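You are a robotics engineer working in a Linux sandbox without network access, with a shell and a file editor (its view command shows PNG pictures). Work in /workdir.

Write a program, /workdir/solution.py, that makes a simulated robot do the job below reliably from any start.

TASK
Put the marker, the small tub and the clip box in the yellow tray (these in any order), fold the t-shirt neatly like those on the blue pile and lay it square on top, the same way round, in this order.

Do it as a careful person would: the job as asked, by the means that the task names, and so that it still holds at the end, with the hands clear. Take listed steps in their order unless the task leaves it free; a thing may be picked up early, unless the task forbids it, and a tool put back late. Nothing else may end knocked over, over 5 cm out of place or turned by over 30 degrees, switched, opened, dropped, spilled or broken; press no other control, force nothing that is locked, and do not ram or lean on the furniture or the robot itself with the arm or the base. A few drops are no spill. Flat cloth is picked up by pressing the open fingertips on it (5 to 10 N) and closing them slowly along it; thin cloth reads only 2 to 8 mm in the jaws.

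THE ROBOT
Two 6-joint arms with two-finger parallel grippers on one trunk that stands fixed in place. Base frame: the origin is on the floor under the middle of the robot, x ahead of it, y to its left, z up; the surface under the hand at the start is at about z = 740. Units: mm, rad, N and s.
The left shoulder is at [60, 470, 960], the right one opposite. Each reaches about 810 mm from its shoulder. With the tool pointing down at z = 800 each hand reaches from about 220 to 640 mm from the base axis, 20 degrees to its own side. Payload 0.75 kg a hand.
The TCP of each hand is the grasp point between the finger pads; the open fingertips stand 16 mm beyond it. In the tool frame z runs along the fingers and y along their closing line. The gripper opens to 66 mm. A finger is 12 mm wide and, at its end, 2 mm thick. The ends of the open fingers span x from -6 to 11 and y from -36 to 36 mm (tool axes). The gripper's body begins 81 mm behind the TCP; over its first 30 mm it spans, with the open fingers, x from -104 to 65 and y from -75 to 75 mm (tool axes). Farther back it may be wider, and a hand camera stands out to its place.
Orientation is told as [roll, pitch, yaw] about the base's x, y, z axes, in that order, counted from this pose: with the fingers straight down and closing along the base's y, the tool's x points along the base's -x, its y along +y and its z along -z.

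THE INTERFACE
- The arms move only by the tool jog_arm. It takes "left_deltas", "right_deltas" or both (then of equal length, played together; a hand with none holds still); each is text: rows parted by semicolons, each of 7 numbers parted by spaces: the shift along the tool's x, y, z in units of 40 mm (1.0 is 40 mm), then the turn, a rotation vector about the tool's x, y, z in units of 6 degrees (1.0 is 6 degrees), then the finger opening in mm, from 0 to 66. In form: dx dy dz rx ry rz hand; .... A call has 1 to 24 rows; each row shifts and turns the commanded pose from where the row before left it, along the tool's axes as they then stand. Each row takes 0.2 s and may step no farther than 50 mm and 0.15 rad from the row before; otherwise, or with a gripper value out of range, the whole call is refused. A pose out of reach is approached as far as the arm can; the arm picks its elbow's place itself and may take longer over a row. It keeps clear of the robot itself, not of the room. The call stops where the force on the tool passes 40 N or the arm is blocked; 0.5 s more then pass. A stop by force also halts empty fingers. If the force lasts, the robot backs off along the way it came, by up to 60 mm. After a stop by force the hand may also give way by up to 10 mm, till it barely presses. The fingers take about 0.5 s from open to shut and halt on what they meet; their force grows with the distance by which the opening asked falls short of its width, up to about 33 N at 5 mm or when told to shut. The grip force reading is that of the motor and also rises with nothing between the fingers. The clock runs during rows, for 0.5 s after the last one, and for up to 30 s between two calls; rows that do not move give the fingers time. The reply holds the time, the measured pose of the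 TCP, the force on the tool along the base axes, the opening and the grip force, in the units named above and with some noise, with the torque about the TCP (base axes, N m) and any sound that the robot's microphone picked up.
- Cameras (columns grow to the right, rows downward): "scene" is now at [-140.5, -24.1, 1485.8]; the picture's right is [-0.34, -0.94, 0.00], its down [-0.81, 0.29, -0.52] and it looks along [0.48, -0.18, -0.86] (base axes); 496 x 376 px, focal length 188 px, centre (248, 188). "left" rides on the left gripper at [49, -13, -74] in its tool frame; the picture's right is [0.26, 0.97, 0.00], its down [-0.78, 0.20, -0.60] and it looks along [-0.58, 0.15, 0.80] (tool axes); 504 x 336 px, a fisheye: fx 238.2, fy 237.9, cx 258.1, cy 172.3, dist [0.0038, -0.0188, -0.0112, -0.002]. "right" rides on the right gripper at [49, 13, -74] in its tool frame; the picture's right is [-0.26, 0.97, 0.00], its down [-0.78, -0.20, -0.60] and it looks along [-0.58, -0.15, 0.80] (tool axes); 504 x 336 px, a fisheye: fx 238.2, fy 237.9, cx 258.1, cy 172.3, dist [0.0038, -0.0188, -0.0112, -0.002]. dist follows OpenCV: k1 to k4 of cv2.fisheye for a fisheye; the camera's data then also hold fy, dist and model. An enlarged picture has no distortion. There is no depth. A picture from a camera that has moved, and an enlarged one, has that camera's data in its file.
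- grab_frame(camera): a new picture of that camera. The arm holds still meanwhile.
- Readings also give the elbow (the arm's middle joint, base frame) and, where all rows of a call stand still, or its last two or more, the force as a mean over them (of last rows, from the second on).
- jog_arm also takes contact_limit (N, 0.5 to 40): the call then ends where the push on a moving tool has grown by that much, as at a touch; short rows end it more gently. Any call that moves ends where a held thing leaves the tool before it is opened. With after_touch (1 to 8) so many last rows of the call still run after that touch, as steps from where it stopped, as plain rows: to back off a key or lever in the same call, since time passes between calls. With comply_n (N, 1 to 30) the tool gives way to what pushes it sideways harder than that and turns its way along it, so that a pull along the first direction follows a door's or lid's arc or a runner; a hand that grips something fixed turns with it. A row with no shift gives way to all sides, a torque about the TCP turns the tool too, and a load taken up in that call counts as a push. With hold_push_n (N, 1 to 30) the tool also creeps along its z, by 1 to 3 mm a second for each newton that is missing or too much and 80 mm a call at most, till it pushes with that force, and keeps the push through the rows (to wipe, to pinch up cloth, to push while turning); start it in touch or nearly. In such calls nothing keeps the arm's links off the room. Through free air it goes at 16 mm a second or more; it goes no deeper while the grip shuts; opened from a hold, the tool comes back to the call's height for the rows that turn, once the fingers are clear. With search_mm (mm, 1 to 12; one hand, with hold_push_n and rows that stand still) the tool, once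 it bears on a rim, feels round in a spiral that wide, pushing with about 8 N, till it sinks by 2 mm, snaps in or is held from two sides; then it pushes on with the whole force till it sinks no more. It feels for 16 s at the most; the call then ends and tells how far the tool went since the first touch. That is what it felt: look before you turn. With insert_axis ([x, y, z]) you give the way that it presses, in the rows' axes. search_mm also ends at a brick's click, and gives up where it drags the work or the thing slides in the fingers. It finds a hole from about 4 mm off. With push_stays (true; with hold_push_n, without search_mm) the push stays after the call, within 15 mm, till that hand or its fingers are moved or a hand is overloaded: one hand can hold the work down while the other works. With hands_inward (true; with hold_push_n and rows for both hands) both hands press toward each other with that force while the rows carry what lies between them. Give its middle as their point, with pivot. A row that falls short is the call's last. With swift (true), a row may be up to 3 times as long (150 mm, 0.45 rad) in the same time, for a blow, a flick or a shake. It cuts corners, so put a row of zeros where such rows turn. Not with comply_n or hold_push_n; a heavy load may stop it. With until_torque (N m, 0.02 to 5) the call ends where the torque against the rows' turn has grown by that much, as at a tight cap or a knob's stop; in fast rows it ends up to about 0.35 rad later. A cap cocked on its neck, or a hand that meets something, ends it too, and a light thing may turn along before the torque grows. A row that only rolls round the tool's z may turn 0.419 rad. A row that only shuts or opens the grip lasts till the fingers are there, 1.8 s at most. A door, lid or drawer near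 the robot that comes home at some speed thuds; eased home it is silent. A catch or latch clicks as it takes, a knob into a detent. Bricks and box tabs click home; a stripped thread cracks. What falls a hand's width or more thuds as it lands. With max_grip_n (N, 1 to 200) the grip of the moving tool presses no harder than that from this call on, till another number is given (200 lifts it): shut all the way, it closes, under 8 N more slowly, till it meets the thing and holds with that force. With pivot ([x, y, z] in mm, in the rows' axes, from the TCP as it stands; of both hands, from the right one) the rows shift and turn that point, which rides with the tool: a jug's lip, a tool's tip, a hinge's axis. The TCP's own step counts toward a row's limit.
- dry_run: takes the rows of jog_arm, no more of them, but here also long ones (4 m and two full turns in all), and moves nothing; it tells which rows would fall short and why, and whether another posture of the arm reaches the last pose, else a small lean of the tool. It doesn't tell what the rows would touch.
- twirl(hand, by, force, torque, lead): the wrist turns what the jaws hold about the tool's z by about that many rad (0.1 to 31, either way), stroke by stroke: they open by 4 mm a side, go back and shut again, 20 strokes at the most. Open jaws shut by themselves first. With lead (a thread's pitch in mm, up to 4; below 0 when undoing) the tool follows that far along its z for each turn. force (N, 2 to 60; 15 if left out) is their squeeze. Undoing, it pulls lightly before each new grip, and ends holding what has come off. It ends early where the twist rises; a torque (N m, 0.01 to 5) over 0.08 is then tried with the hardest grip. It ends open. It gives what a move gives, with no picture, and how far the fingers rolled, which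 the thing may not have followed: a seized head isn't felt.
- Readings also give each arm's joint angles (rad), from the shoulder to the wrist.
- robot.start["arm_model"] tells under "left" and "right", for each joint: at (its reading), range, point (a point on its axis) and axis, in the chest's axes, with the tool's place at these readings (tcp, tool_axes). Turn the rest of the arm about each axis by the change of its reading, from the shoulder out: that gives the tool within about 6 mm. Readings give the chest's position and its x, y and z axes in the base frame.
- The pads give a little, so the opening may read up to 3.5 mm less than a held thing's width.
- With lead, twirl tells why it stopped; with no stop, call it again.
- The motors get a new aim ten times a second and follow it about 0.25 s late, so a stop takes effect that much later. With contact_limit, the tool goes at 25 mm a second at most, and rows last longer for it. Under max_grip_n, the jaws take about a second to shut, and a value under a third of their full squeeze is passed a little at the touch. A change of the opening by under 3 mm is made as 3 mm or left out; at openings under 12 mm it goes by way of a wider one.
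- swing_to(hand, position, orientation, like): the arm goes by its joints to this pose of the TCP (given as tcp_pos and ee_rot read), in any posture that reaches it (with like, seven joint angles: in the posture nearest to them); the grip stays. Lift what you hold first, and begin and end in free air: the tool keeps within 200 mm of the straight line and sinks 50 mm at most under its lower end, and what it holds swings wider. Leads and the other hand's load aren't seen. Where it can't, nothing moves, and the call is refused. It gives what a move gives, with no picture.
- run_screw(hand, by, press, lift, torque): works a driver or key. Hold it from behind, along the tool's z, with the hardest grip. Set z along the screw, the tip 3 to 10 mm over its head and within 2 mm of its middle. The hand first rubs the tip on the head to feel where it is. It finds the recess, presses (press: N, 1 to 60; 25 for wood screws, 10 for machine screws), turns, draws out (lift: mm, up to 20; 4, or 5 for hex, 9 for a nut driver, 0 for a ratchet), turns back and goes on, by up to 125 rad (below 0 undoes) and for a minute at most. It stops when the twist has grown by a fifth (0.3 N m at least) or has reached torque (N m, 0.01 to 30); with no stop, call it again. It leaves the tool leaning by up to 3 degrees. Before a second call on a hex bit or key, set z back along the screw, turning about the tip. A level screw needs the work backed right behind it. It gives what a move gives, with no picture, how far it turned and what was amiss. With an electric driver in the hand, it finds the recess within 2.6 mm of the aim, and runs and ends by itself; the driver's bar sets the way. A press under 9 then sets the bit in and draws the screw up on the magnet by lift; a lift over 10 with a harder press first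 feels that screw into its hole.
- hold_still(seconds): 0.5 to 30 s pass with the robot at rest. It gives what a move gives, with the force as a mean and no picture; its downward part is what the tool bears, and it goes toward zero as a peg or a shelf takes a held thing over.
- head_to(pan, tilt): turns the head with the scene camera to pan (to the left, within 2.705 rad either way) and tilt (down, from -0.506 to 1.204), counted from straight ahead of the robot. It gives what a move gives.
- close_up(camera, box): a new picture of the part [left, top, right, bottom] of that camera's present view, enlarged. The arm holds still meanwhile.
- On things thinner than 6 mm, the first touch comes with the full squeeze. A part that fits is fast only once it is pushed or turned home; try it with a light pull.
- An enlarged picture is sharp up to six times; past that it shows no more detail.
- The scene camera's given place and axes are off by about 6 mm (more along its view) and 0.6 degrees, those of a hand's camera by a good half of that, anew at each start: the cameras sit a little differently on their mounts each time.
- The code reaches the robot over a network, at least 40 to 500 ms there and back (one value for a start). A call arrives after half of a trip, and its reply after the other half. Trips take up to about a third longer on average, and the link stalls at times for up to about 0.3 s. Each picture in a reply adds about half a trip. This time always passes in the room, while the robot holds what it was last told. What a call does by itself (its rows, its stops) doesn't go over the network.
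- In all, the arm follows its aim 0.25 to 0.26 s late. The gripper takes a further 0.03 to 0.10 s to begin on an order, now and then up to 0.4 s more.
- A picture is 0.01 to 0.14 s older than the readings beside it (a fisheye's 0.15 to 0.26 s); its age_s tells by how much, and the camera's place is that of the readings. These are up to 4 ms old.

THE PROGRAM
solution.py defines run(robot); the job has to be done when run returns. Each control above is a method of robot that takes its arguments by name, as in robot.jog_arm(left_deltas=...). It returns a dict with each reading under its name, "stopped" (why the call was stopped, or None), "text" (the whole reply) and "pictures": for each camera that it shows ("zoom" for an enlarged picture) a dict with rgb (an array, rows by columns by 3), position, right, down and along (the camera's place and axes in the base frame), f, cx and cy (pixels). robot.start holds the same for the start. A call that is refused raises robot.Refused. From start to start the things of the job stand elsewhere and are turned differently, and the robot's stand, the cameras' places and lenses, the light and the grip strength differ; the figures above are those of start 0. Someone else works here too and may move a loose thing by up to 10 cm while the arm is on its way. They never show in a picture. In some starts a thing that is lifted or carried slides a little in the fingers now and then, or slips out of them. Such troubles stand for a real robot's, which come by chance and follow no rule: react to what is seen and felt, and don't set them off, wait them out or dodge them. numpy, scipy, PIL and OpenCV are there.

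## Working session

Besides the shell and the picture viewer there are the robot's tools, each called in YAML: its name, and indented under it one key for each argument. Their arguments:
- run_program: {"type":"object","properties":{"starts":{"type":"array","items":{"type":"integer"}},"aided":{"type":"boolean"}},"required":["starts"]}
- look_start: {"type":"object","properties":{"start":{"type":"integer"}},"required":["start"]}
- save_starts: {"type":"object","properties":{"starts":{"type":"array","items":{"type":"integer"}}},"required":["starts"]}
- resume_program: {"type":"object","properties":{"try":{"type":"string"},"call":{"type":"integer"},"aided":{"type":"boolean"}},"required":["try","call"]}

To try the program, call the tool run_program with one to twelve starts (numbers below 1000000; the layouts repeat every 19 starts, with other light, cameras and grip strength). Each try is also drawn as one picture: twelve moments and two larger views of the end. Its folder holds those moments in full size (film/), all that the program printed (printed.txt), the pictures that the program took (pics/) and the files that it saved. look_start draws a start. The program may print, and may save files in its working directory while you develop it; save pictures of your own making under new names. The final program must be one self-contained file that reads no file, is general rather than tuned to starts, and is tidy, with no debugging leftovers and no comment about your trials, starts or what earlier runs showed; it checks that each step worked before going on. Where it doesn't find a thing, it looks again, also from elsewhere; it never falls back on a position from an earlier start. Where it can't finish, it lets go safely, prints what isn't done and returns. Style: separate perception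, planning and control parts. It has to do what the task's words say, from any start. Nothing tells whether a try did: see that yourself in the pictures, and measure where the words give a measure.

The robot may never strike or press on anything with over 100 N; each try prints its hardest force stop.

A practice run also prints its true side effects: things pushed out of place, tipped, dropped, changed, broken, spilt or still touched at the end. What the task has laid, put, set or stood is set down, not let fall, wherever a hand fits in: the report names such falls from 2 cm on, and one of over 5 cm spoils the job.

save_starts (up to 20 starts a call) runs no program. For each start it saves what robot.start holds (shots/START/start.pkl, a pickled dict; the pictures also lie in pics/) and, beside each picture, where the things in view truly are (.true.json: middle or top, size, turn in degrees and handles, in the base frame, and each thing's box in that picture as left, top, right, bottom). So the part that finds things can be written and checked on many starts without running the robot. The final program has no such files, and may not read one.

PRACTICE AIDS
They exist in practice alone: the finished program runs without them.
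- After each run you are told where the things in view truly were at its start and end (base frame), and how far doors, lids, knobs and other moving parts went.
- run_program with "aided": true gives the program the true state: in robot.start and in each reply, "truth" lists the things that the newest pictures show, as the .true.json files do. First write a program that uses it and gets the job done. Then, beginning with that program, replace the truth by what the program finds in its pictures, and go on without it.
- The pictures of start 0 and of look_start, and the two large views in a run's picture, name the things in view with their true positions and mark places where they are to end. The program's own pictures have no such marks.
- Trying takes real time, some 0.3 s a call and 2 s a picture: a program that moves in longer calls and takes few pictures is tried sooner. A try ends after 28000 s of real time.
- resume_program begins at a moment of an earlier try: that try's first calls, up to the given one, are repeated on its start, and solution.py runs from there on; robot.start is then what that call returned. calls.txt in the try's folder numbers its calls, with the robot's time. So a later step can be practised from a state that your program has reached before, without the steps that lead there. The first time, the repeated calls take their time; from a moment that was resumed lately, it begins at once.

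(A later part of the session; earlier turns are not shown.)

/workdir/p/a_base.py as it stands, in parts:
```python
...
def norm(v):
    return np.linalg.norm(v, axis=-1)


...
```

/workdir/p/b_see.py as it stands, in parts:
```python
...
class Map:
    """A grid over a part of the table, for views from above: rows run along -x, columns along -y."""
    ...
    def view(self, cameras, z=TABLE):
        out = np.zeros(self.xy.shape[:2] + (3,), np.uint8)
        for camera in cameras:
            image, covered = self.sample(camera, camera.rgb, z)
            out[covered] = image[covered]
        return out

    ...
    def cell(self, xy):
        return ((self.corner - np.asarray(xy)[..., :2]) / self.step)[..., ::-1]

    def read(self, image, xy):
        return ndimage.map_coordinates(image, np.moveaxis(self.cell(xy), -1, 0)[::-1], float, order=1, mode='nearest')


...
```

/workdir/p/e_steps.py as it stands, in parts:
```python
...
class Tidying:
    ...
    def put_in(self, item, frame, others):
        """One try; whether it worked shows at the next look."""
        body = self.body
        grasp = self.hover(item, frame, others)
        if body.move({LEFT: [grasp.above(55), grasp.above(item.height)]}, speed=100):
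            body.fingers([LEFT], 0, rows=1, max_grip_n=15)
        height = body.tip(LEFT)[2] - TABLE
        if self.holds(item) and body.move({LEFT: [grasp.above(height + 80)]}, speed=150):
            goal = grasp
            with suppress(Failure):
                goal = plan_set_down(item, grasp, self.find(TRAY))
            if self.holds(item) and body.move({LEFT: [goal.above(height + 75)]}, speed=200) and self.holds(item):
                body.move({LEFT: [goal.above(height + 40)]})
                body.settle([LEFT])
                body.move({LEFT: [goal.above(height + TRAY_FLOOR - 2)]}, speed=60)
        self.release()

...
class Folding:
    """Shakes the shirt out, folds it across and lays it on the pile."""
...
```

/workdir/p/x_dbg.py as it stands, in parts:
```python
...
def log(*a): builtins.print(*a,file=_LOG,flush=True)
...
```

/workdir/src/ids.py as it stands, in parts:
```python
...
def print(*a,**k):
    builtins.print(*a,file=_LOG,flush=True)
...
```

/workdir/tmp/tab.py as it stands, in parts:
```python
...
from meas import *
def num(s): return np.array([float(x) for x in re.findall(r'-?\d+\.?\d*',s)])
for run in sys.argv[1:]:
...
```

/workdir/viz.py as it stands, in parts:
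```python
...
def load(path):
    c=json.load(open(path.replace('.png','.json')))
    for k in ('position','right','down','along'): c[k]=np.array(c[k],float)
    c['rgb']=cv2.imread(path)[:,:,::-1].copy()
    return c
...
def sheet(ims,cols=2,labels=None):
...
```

View /workdir/tmp/b.png

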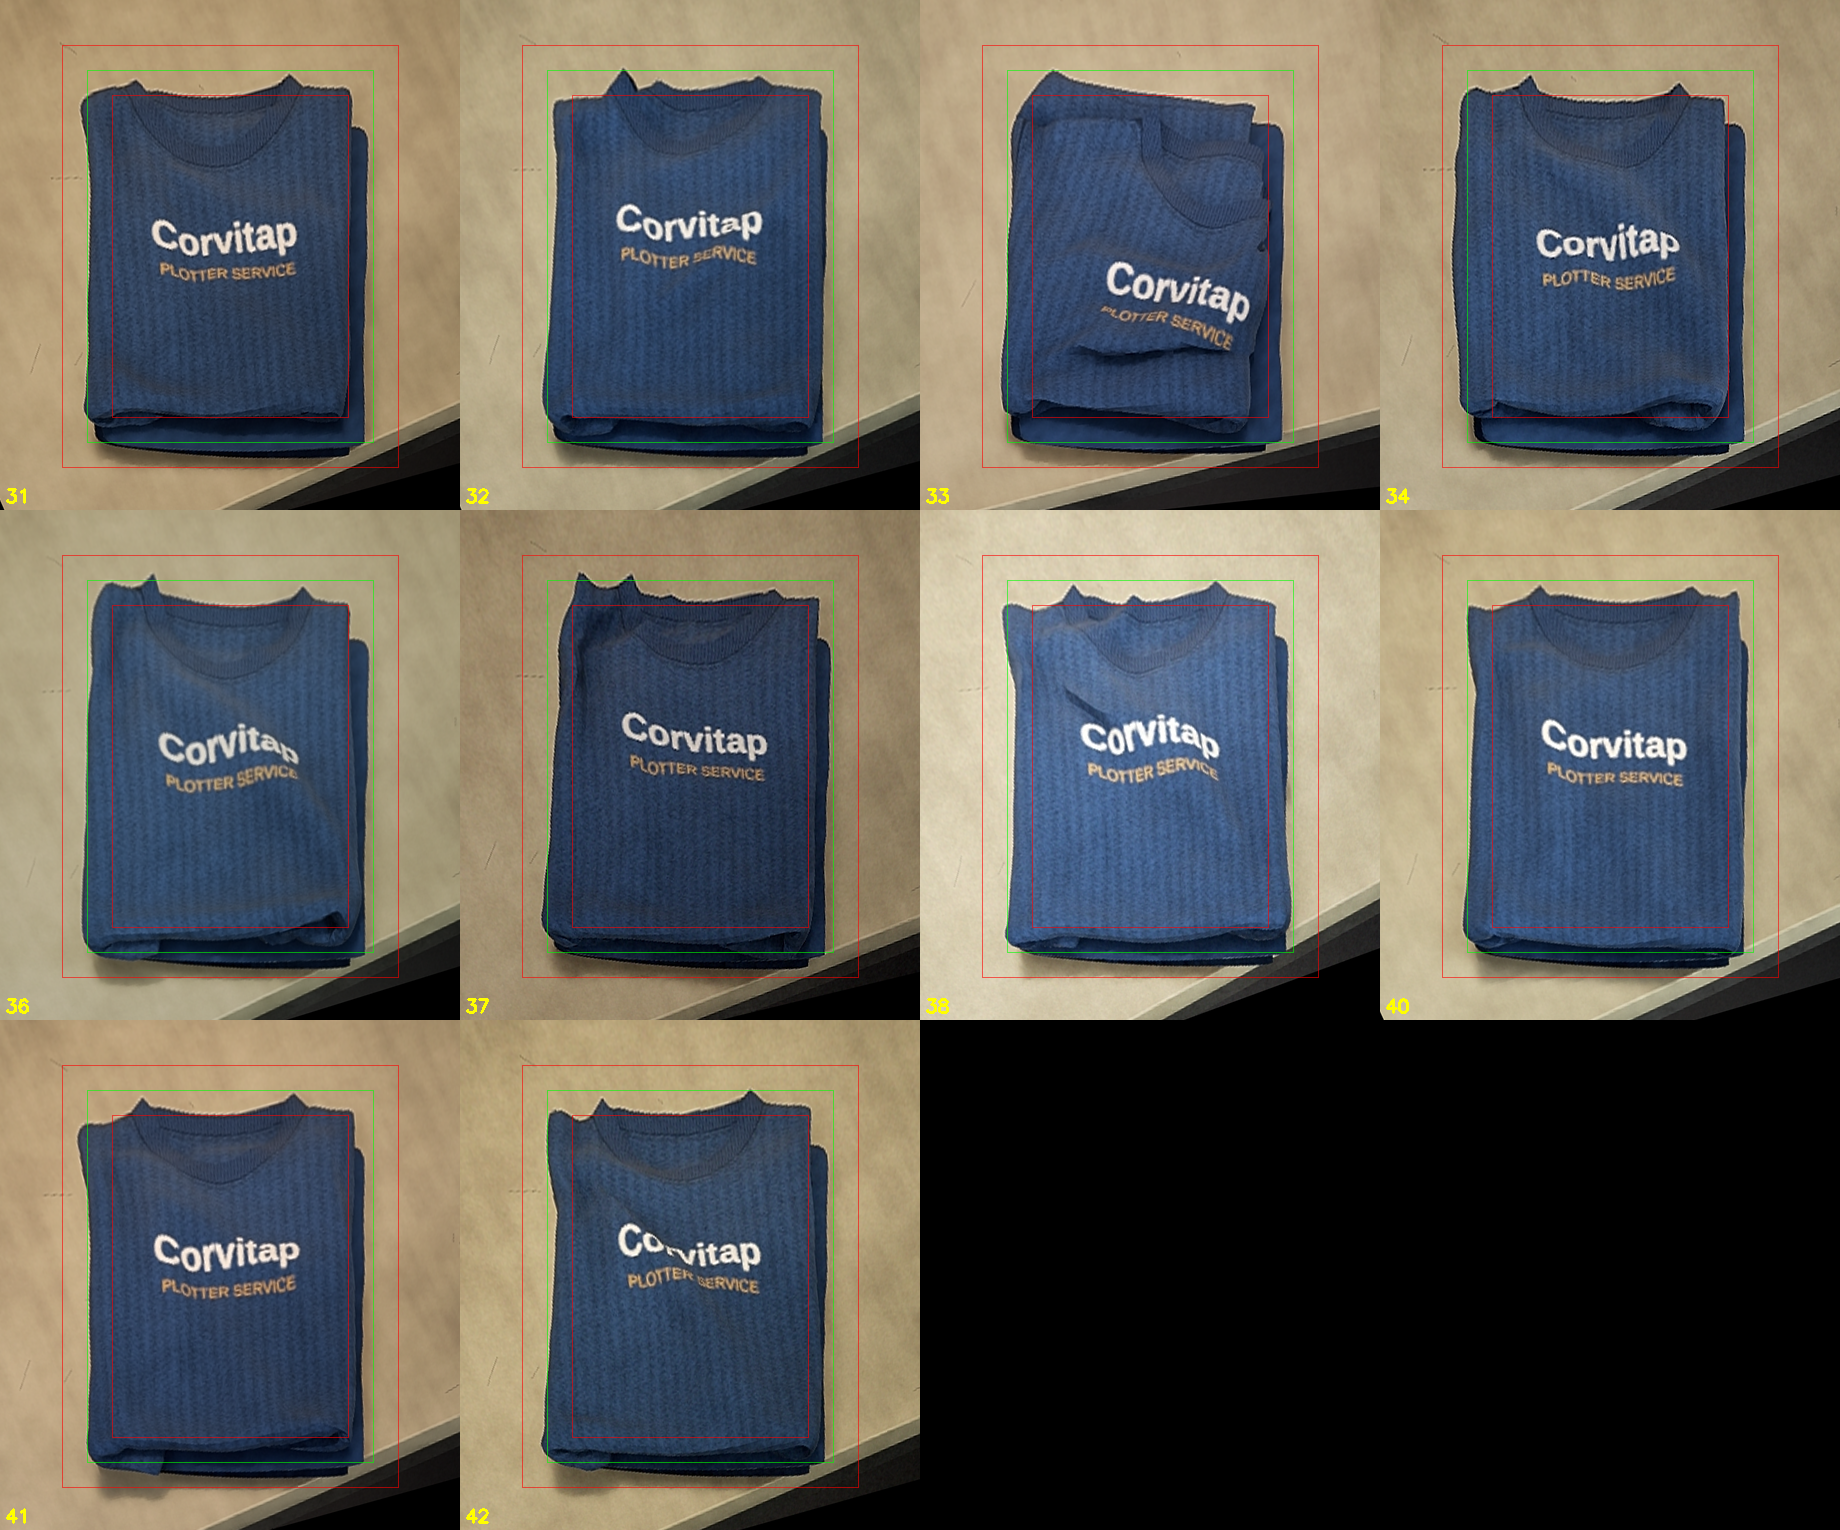

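View /workdir/tmp/a.png

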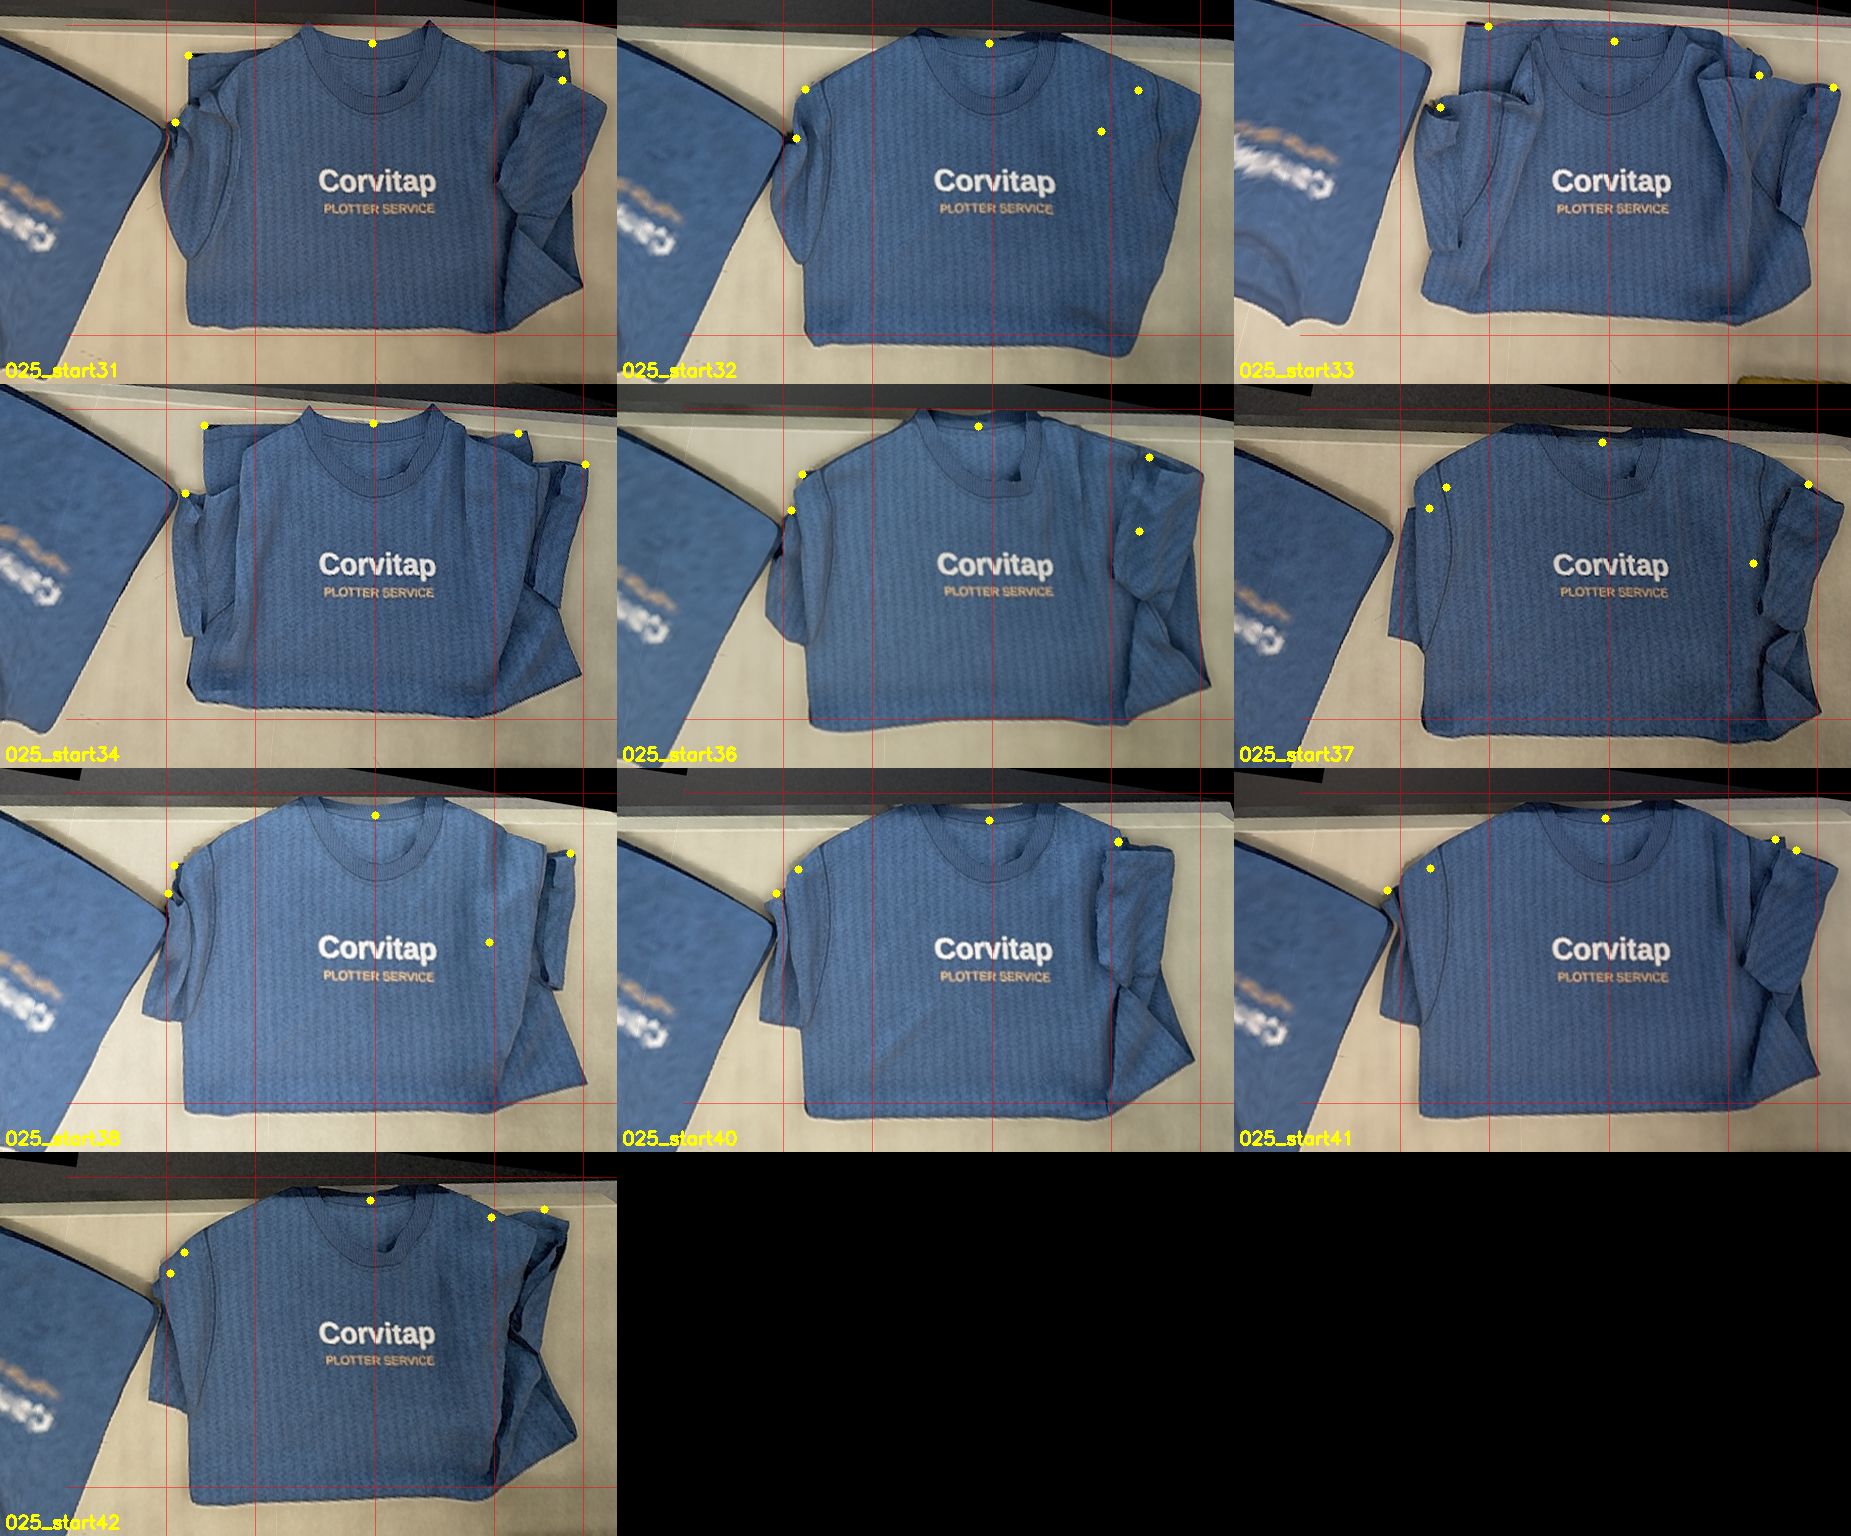

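```bash
cd /workdir && cat > tmp/op.py <<'EOF'
import sys; sys.path.insert(0,'.')
from meas import *
def ascam(l):
    c=object.__new__(Camera); c.__dict__.update(l['cam']); return c
ims=[];lab=[]; G=Map((170,860),(-400,560),1.9); K=int(sys.argv[2]) if len(sys.argv)>2 else 0
for run in sys.argv[1].split(','):
  for d in sorted(glob.glob(f'runs/{run}*'),key=lambda d:int(re.findall(r'start(\d+)',d)[0])):
    T=open(d+'/log.txt').read()
    calls=re.findall(r'## Folding.see \((.*?)\)',T)
    fs=[f for f,a in zip(sorted(glob.glob(d+'/m*_see.pkl')),calls) if '100' in a]
    if not fs: continue
    L=pickle.load(open(fs[K],'rb')); im=G.view([ascam(l) for l in L],744)[:,:,::-1].copy(); im=np.clip(255*(im/255.)**0.7,0,255).astype(np.uint8)
    t=[t for t in L[-1]['truth'] if t['name']=='work t-shirt'][0]
    for c in t['own_corners']+[t['neck']]: cv2.circle(im,tuple(G.cell(c).astype(int).tolist()),3,(0,255,255),-1)
    m=re.findall(r'## Folding.pinch \(\{left:H\((\d+),(-?\d+).*?right:H\((\d+),(-?\d+).*?2\.8',T)
    if m:
        for xy in np.array(m[0],float).reshape(2,2): cv2.circle(im,tuple(G.cell(xy).astype(int).tolist()),4,(0,0,255),-1)
    ims.append(im); lab.append(d[5:]); print(d,np.array(t['own_corners'])[:,:2].astype(int).tolist(),t['neck'])
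cv2.imwrite('tmp/a.png',sheet(ims,4,lab))
EOF
python3 tmp/op.py 025; cp tmp/a.png tmp/c.png; python3 tmp/op.py 024
```

```text
runs/025_start31 [[281, -243], [668, -198], [728, 317], [222, 204]] [405.0, 387.0, 742.0]
runs/025_start32 [[305, -286], [688, -185], [740, 339], [226, 199]] [402.0, 387.0, 742.0]
runs/025_start33 [[268, -208], [677, -168], [742, 336], [230, 213]] [405.0, 390.0, 742.0]
runs/025_start34 [[283, -279], [667, -191], [739, 330], [230, 204]] [398.0, 389.0, 742.0]
runs/025_start36 [[273, -248], [681, -168], [739, 331], [227, 238]] [435.0, 408.0, 742.0]
runs/025_start37 [[297, -224], [699, -84], [711, 348], [229, 259]] [433.0, 426.0, 742.0]
runs/025_start38 [[279, -296], [685, -206], [746, 315], [226, 207]] [407.0, 390.0, 742.0]
runs/025_start39 [[304, -432], [388, -475], [579, -152], [249, -35]] [312.0, 71.0, 742.0]
runs/025_start40 [[281, -287], [686, -192], [742, 337], [227, 207]] [409.0, 389.0, 742.0]
runs/025_start41 [[273, -276], [683, -175], [748, 329], [223, 241]] [437.0, 402.0, 742.0]
runs/025_start42 [[293, -269], [670, -175], [714, 331], [228, 219]] [422.0, 402.0, 742.0]
runs/024_start19 [[256, -270], [719, -213], [761, 311], [219, 232]] [418.0, 405.0, 742.0]
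runs/024_start21 [[257, -267], [704, -210], [747, 324], [225, 241]] [416.0, 413.0, 742.0]
runs/024_start22 [[236, -158], [708, -171], [732, 329], [227, 290]] [486.0, 437.0, 742.0]
runs/024_start23 [[252, -232], [711, -211], [741, 310], [237, 261]] [445.0, 417.0, 742.0]
runs/024_start24 [[272, -290], [713, -215], [768, 312], [228, 200]] [396.0, 385.0, 742.0]
runs/024_start25 [[228, -239], [704, -210], [737, 329], [227, 261]] [415.0, 424.0, 742.0]
runs/024_start26 [[229, -246], [692, -196], [755, 343], [229, 256]] [404.0, 425.0, 742.0]
runs/024_start27 [[279, -219], [684, -110], [727, 342], [226, 260]] [439.0, 426.0, 742.0]
runs/024_start29 [[268, -265], [680, -191], [746, 344], [225, 226]] [395.0, 405.0, 742.0]
runs/024_start30 [[229, -173], [702, -192], [740, 309], [224, 304]] [468.0, 442.0, 742.0]
```

View /workdir/tmp/c.png

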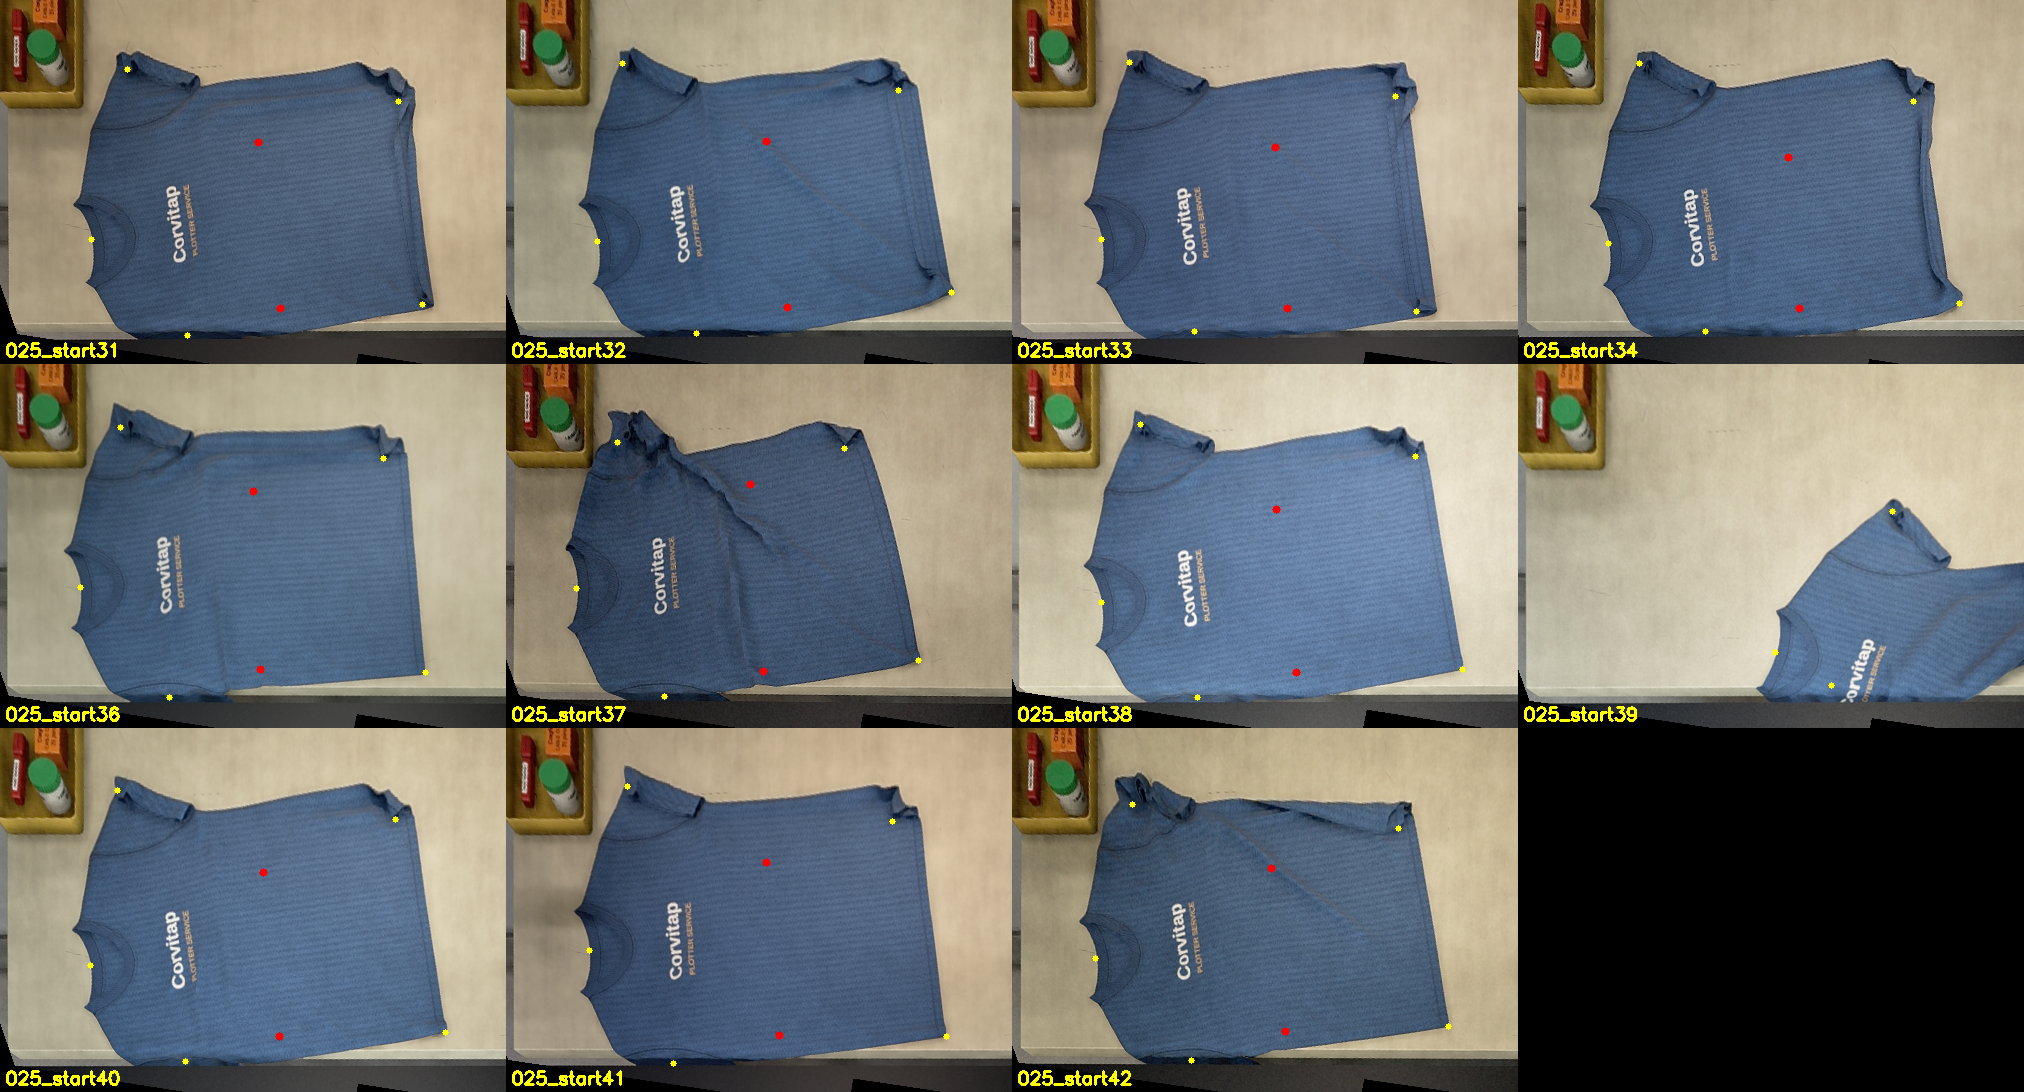

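View /workdir/tmp/a.png

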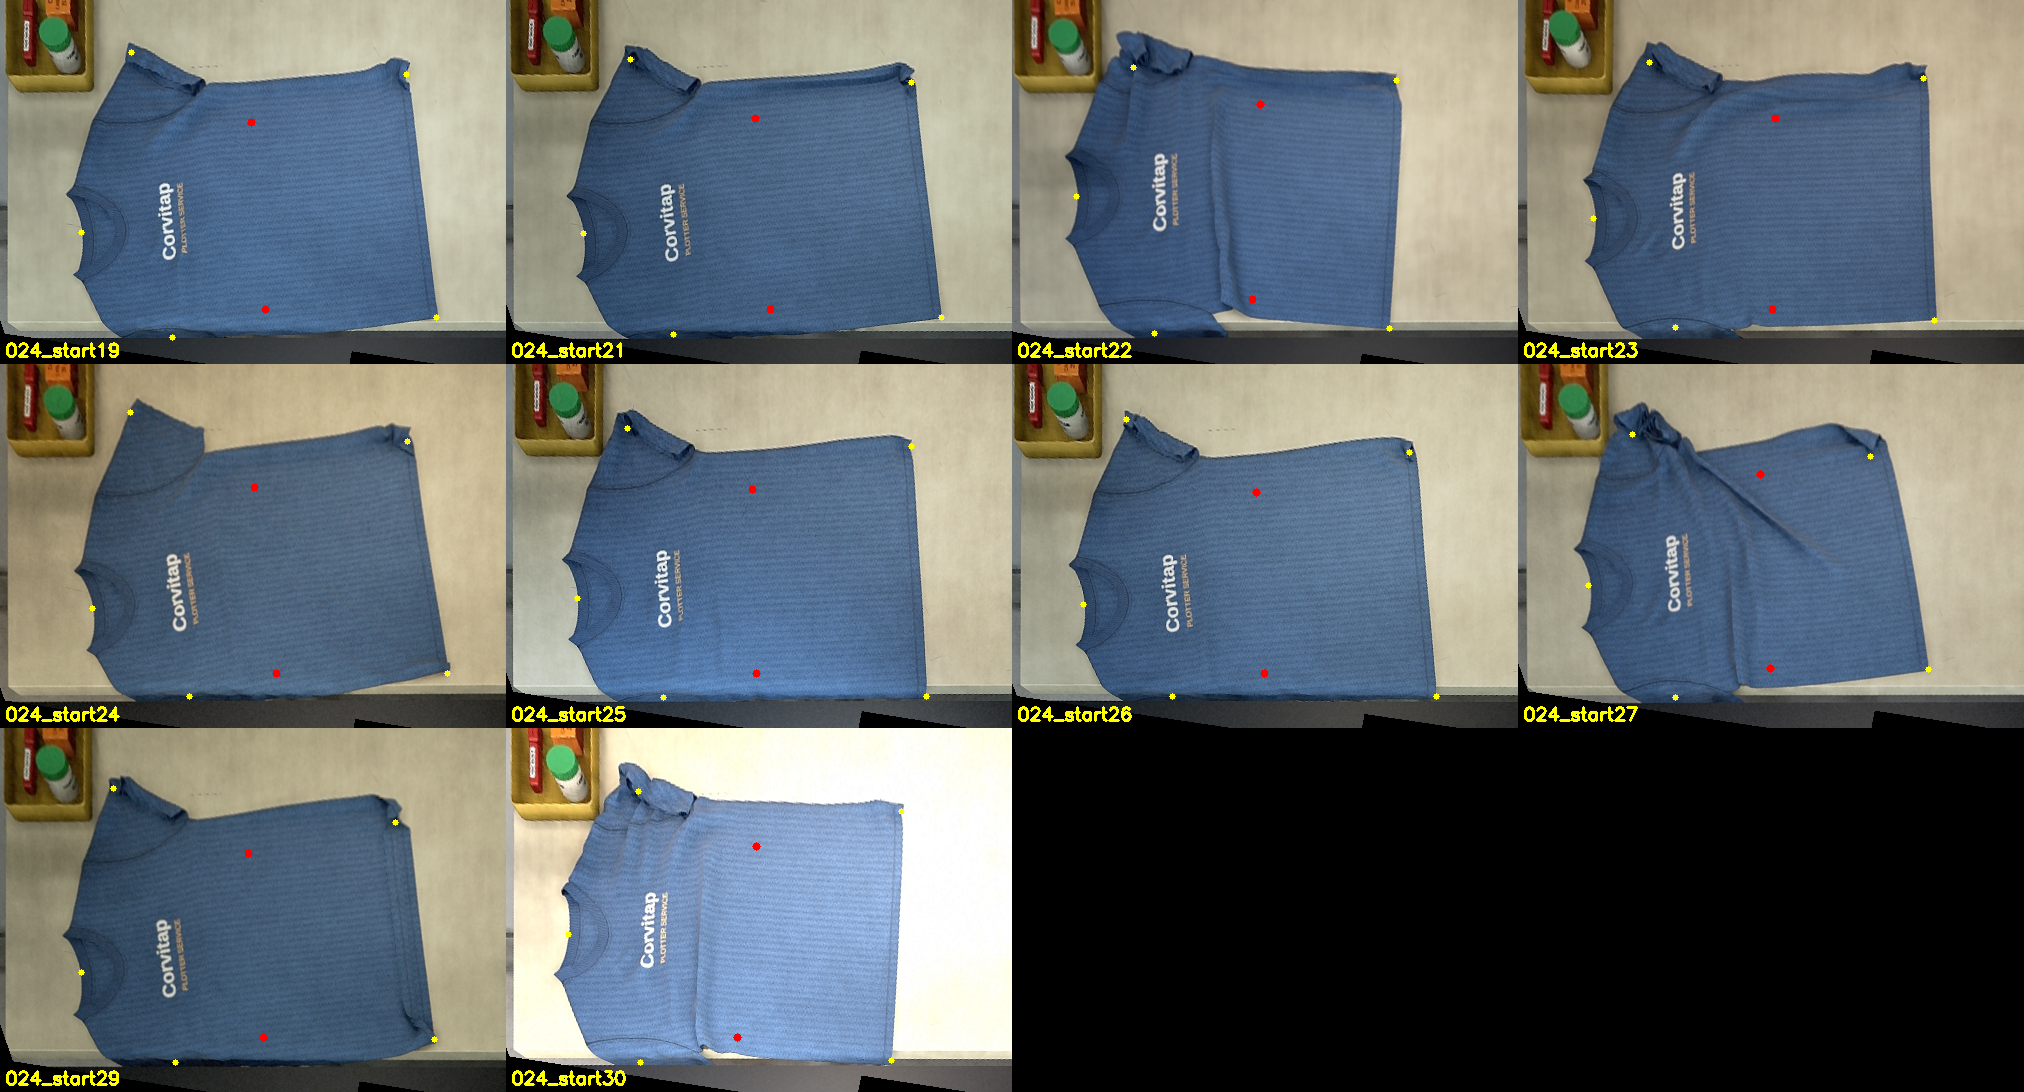

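```bash
cd /workdir && sed -n '/## Folding.shake_out/,/## Folding.smooth/p' runs/025_start39/log.txt | head -30 | sed "s/'insert_axis': \[[^]]*\]//" | cut -c1-260; cat > tmp/shk.py <<'EOF'
import sys,glob,re,numpy as np
def num(s): return np.array([float(x) for x in re.findall(r'-?\d+\.?\d*',s)])
for run in sys.argv[1:]:
  for d in sorted(glob.glob(f'runs/{run}*'),key=lambda d:int(re.findall(r'start(\d+)',d)[0])):
    L=open(d+'/log.txt').read()
    if '## Folding.shake_out' not in L: continue
    L=L[L.index('## Folding.shake_out'):]; L=L[:re.search('## Folding.(smooth|put_down)',L).start()]
    rows=[l for l in L.split('\n') if l.startswith('  #') and 'L[' in l and 'R[' in l]
    def hand(l,h): m=re.search(' '+h+r'(\[.*?\]).*?F(\[.*?\]) w([\d.]+)',l); return num(m[1]).astype(int),float(m[3]),num(m[2]).astype(int)
    k=[i for i,l in enumerate(rows) if 'max_grip' in l][0]
    print(d[5:],'L',hand(rows[k],'L')[0],[hand(l,'L')[1] for l in rows[k:k+5]],'R',hand(rows[k],'R')[0],[hand(l,'R')[1] for l in rows[k:k+5]],'span',[int(np.linalg.norm(hand(l,'L')[0]-hand(l,'R')[0])) for l in rows[k+2:k+5]],'Fy',[int(hand(l,'R')[2][1]) for l in rows[k+2:k+5]])
EOF
python3 tmp/shk.py 021 023 024 025
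```

```text
## Folding.shake_out () call 114 t 146.3 real 177
## Folding.see (4) call 114 t 146.3 real 177
=> see (<<run_path>.Cloth object at 0x7f1397933620>, None)
## Folding.pinch ({left:H(414,-10;-41;[ 4. -4.]), right:H(324,-404;-22;[-8.  3.])}, {left:1.5, right:1.5}) call 116 t 146.3 real 179
  #117 t=151.4 r=181 n=6 {'swift': True} L[422.  -2. 847.] e[ 8.  8. -3.] a[ 1. -1.  1.] F[-7.  9. -0.] w48.6 R[ 323. -405.  850.] e[-0. -2.  0.] a[-0.  0. -0.] F[ 0. -0.  2.] w55.9 
  #118 t=152.6 r=183 n=2 {} L[424.  -6. 779.] e[10.  4.  4.] a[ 1. -1.  0.] F[ 1. -1.  3.] w48.6 R[ 322. -404.  778.] e[-2.  0.  3.] a[-0.  0.  0.] F[0. 0. 2.] w55.9 
  #119 t=153.9 r=190 n=1 {} L[414. -10. 773.] e[ 1.  0. -2.] a[ 0. -0.  0.] F[-0. -1.  1.] w48.6 R[ 323. -403.  773.] e[-0.  1. -2.] a[ 0. -0. -0.] F[-0.  1.  2.] w55.9 
  #120 t=155.3 r=199 n=2 {} L[414. -10. 745.] e[ 0. -0.  3.] a[ 0. -0.  0.] F[ 1. -2.  4.] w48.6 R[ 324. -404.  743.] e[ 0. -1.  1.] a[-0.  0. -0.] F[-4. -2. 16.] w55.9 
  #121 t=156.8 r=212 n=3 {'hold_push_n': 10, } L[415. -12. 744.] e[ 1. -2.  2.] a[-0. -1.  0.] F[-7.  8. 11.] w48.4 R[ 324. -404.  743.] e[ 0. -1.  1.] a[ 0.  0. -0.] F[-3. -2. 13.] w56.2 
  #122 t=159.7 r=249 n=2 {'max_grip_n': 200, 'hold_push_n': 10, } L[416. -15. 745.] e[ 1. -3.  0.] a[-1. -1.  0.] F[-5.  7. 11.] w4.4 R[ 325. -404.  743.] e[1. 0. 0.] a[ 0.  0. -0.] F[-3.  0. 12.] w3.6 
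  #123 t=161.4 r=267 n=4 {} L[410.  -6. 767.] e[ -6.   9. -33.] a[2. 1. 0.] F[ 6. -9. -3.] w4.4 R[ 316. -405.  785.] e[ -8.  -1. -13.] a[ 0.  2. -0.] F[-1.  0. -4.] w3.6 
=> pinch {left:H(414,-10;-41;[ 4. -4.]), right:H(324,-404;-22;[-8.  3.])}
  #126 t=166.2 r=320 n=9 {'swift': True} L[ 494.  161. 1396.] e[ 14. -15. -24.] a[ 2.  3. -1.] F[ 1. -3. -3.] w4.4 R[ 492. -331. 1403.] e[ 12.   5. -17.] a[-1.  3.  0.] F[ 0.  2. -3.] w3.4 
  #127 t=171.8 r=379 n=23 {} L[300. 324. 842.] e[-0. -2.  2.] a[-1. -0. -0.] F[-1. -4.  0.] w4.4 R[ 297. -185.  844.] e[-3.  1.  4.] a[ 0. -0. -0.] F[0. 4. 1.] w3.1 
  #128 t=175.7 r=420 n=15 {} L[719. 315. 777.] e[-4. -9.  2.] a[-0.  1. -1.] F[ 2. -3.  1.] w4.4 R[ 677. -179.  763.] e[-7.  6.  3.] a[-0.  1.  0.] F[1. 2. 1.] w3.1 
  #129 t=177.1 r=432 n=2 {} L[720. 322. 774.] e[-3. -2. -1.] a[-0.  1. -0.] F[ 3. -1.  1.] w40.3 R[ 678. -186.  757.] e[-6. -1. -3.] a[ 0.  1. -0.] F[2. 2. 2.] w40.3 
  #130 t=179.0 r=446 n=5 {} L[703. 326. 882.] e[ -4.   2. -33.] a[ 0.  3. -0.] F[-1.  0. -2.] w40.3 R[ 662. -189.  868.] e[ -6.  -4. -32.] a[-1.  3. -0.] F[10.  5.  0.] w40.3 
=> shake_out None
## Folding.smooth () call 130 t 179.0 real 446
## Folding.shake_out () call 133 t 181.1 real 483
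## Folding.see (4) call 133 t 181.1 real 483
=> see (<<run_path>.Cloth object at 0x7f1397752fd0>, None)
## Folding.pinch ({left:H(276,70;-116;[-0. -0.]), right:H(276,-344;38;[-7. -6.])}, {left:1.5, right:1.5}) call 135 t 181.1 real 498
  #136 t=186.2 r=525 n=5 {'swift': True} L[274.  72. 849.] e[-2.  2. -1.] a[ 0. -0.  0.] F[-2.  5. -1.] w48.4 R[ 276. -345.  852.] e[ 0. -2.  2.] a[ 0. -0. -0.] F[ 0. -0.  2.] w56.2 
  #137 t=187.5 r=530 n=2 {} L[275.  68. 779.] e[-1. -2.  4.] a[-0. -0. -0.] F[ 0. -1.  2.] w48.4 R[ 277. -344.  780.] e[1. 0. 5.] a[ 0. -0. -0.] F[2. 0. 2.] w56.2 
  #138 t=188.6 r=534 n=1 {} L[275.  70. 774.] e[-1.  0. -1.] a[-0. -0. -0.] F[ 1. -1.  1.] w48.4 R[ 276. -345.  773.] e[ 0. -1. -2.] a[-0.  0. -0.] F[0. 1. 1.] w56.2 
  #139 t=189.9 r=544 n=2 {} L[275.  71. 743.] e[-1.  1.  1.] a[-0. -0. -0.] F[-0. -1.  6.] w48.6 R[ 277. -344.  745.] e[1. 0. 3.] a[-0. -0. -0.] F[-3. -4. 29.] w56.2 
  #140 t=191.3 r=559 n=3 {'hold_push_n': 10, } L[276.  71. 743.] e[-0.  1.  1.] a[-0. -0. -0.] F[-0.  2. 14.] w47.8 R[ 276. -344.  746.] e[-0. -0.  4.] a[-0.  0.  0.] F[ 2. -0.  9.] w56.2 
  #141 t=197.4 r=653 n=2 {'max_grip_n': 200, 'hold_push_n': 10, } L[276.  70. 743.] e[ 0. -1. -0.] a[-0. -0. -0.] F[-2.  3. 12.] w3.9 R[ 276. -344.  746.] e[-0.  1.  0.] a[-0.  0.  0.] F[ 0.  0. 13.] w9.1 
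  #142 t=199.2 r=679 n=4 {} L[271.  81. 774.] e[ -5.  11. -24.] a[ 2.  1. -0.] F[-0. -2. -4.] w3.6 R[ 267. -348.  790.] e[ -9.  -4. -11.] a[-1.  2. -0.] F[-0. -0. -5.] w8.8 Traceback (most recent call last):
  File "/workdir/tmp/shk.py", line 7, in <module>
    L=L[L.index('## Folding.shake_out'):]; L=L[:re.search('## Folding.(smooth|put_down)',L).start()]
                                                ^^^^^^^^^^^^^^^^^^^^^^^^^^^^^^^^^^^^^^^^^^^^^^^^^
AttributeError: 'NoneType' object has no attribute 'start'
```

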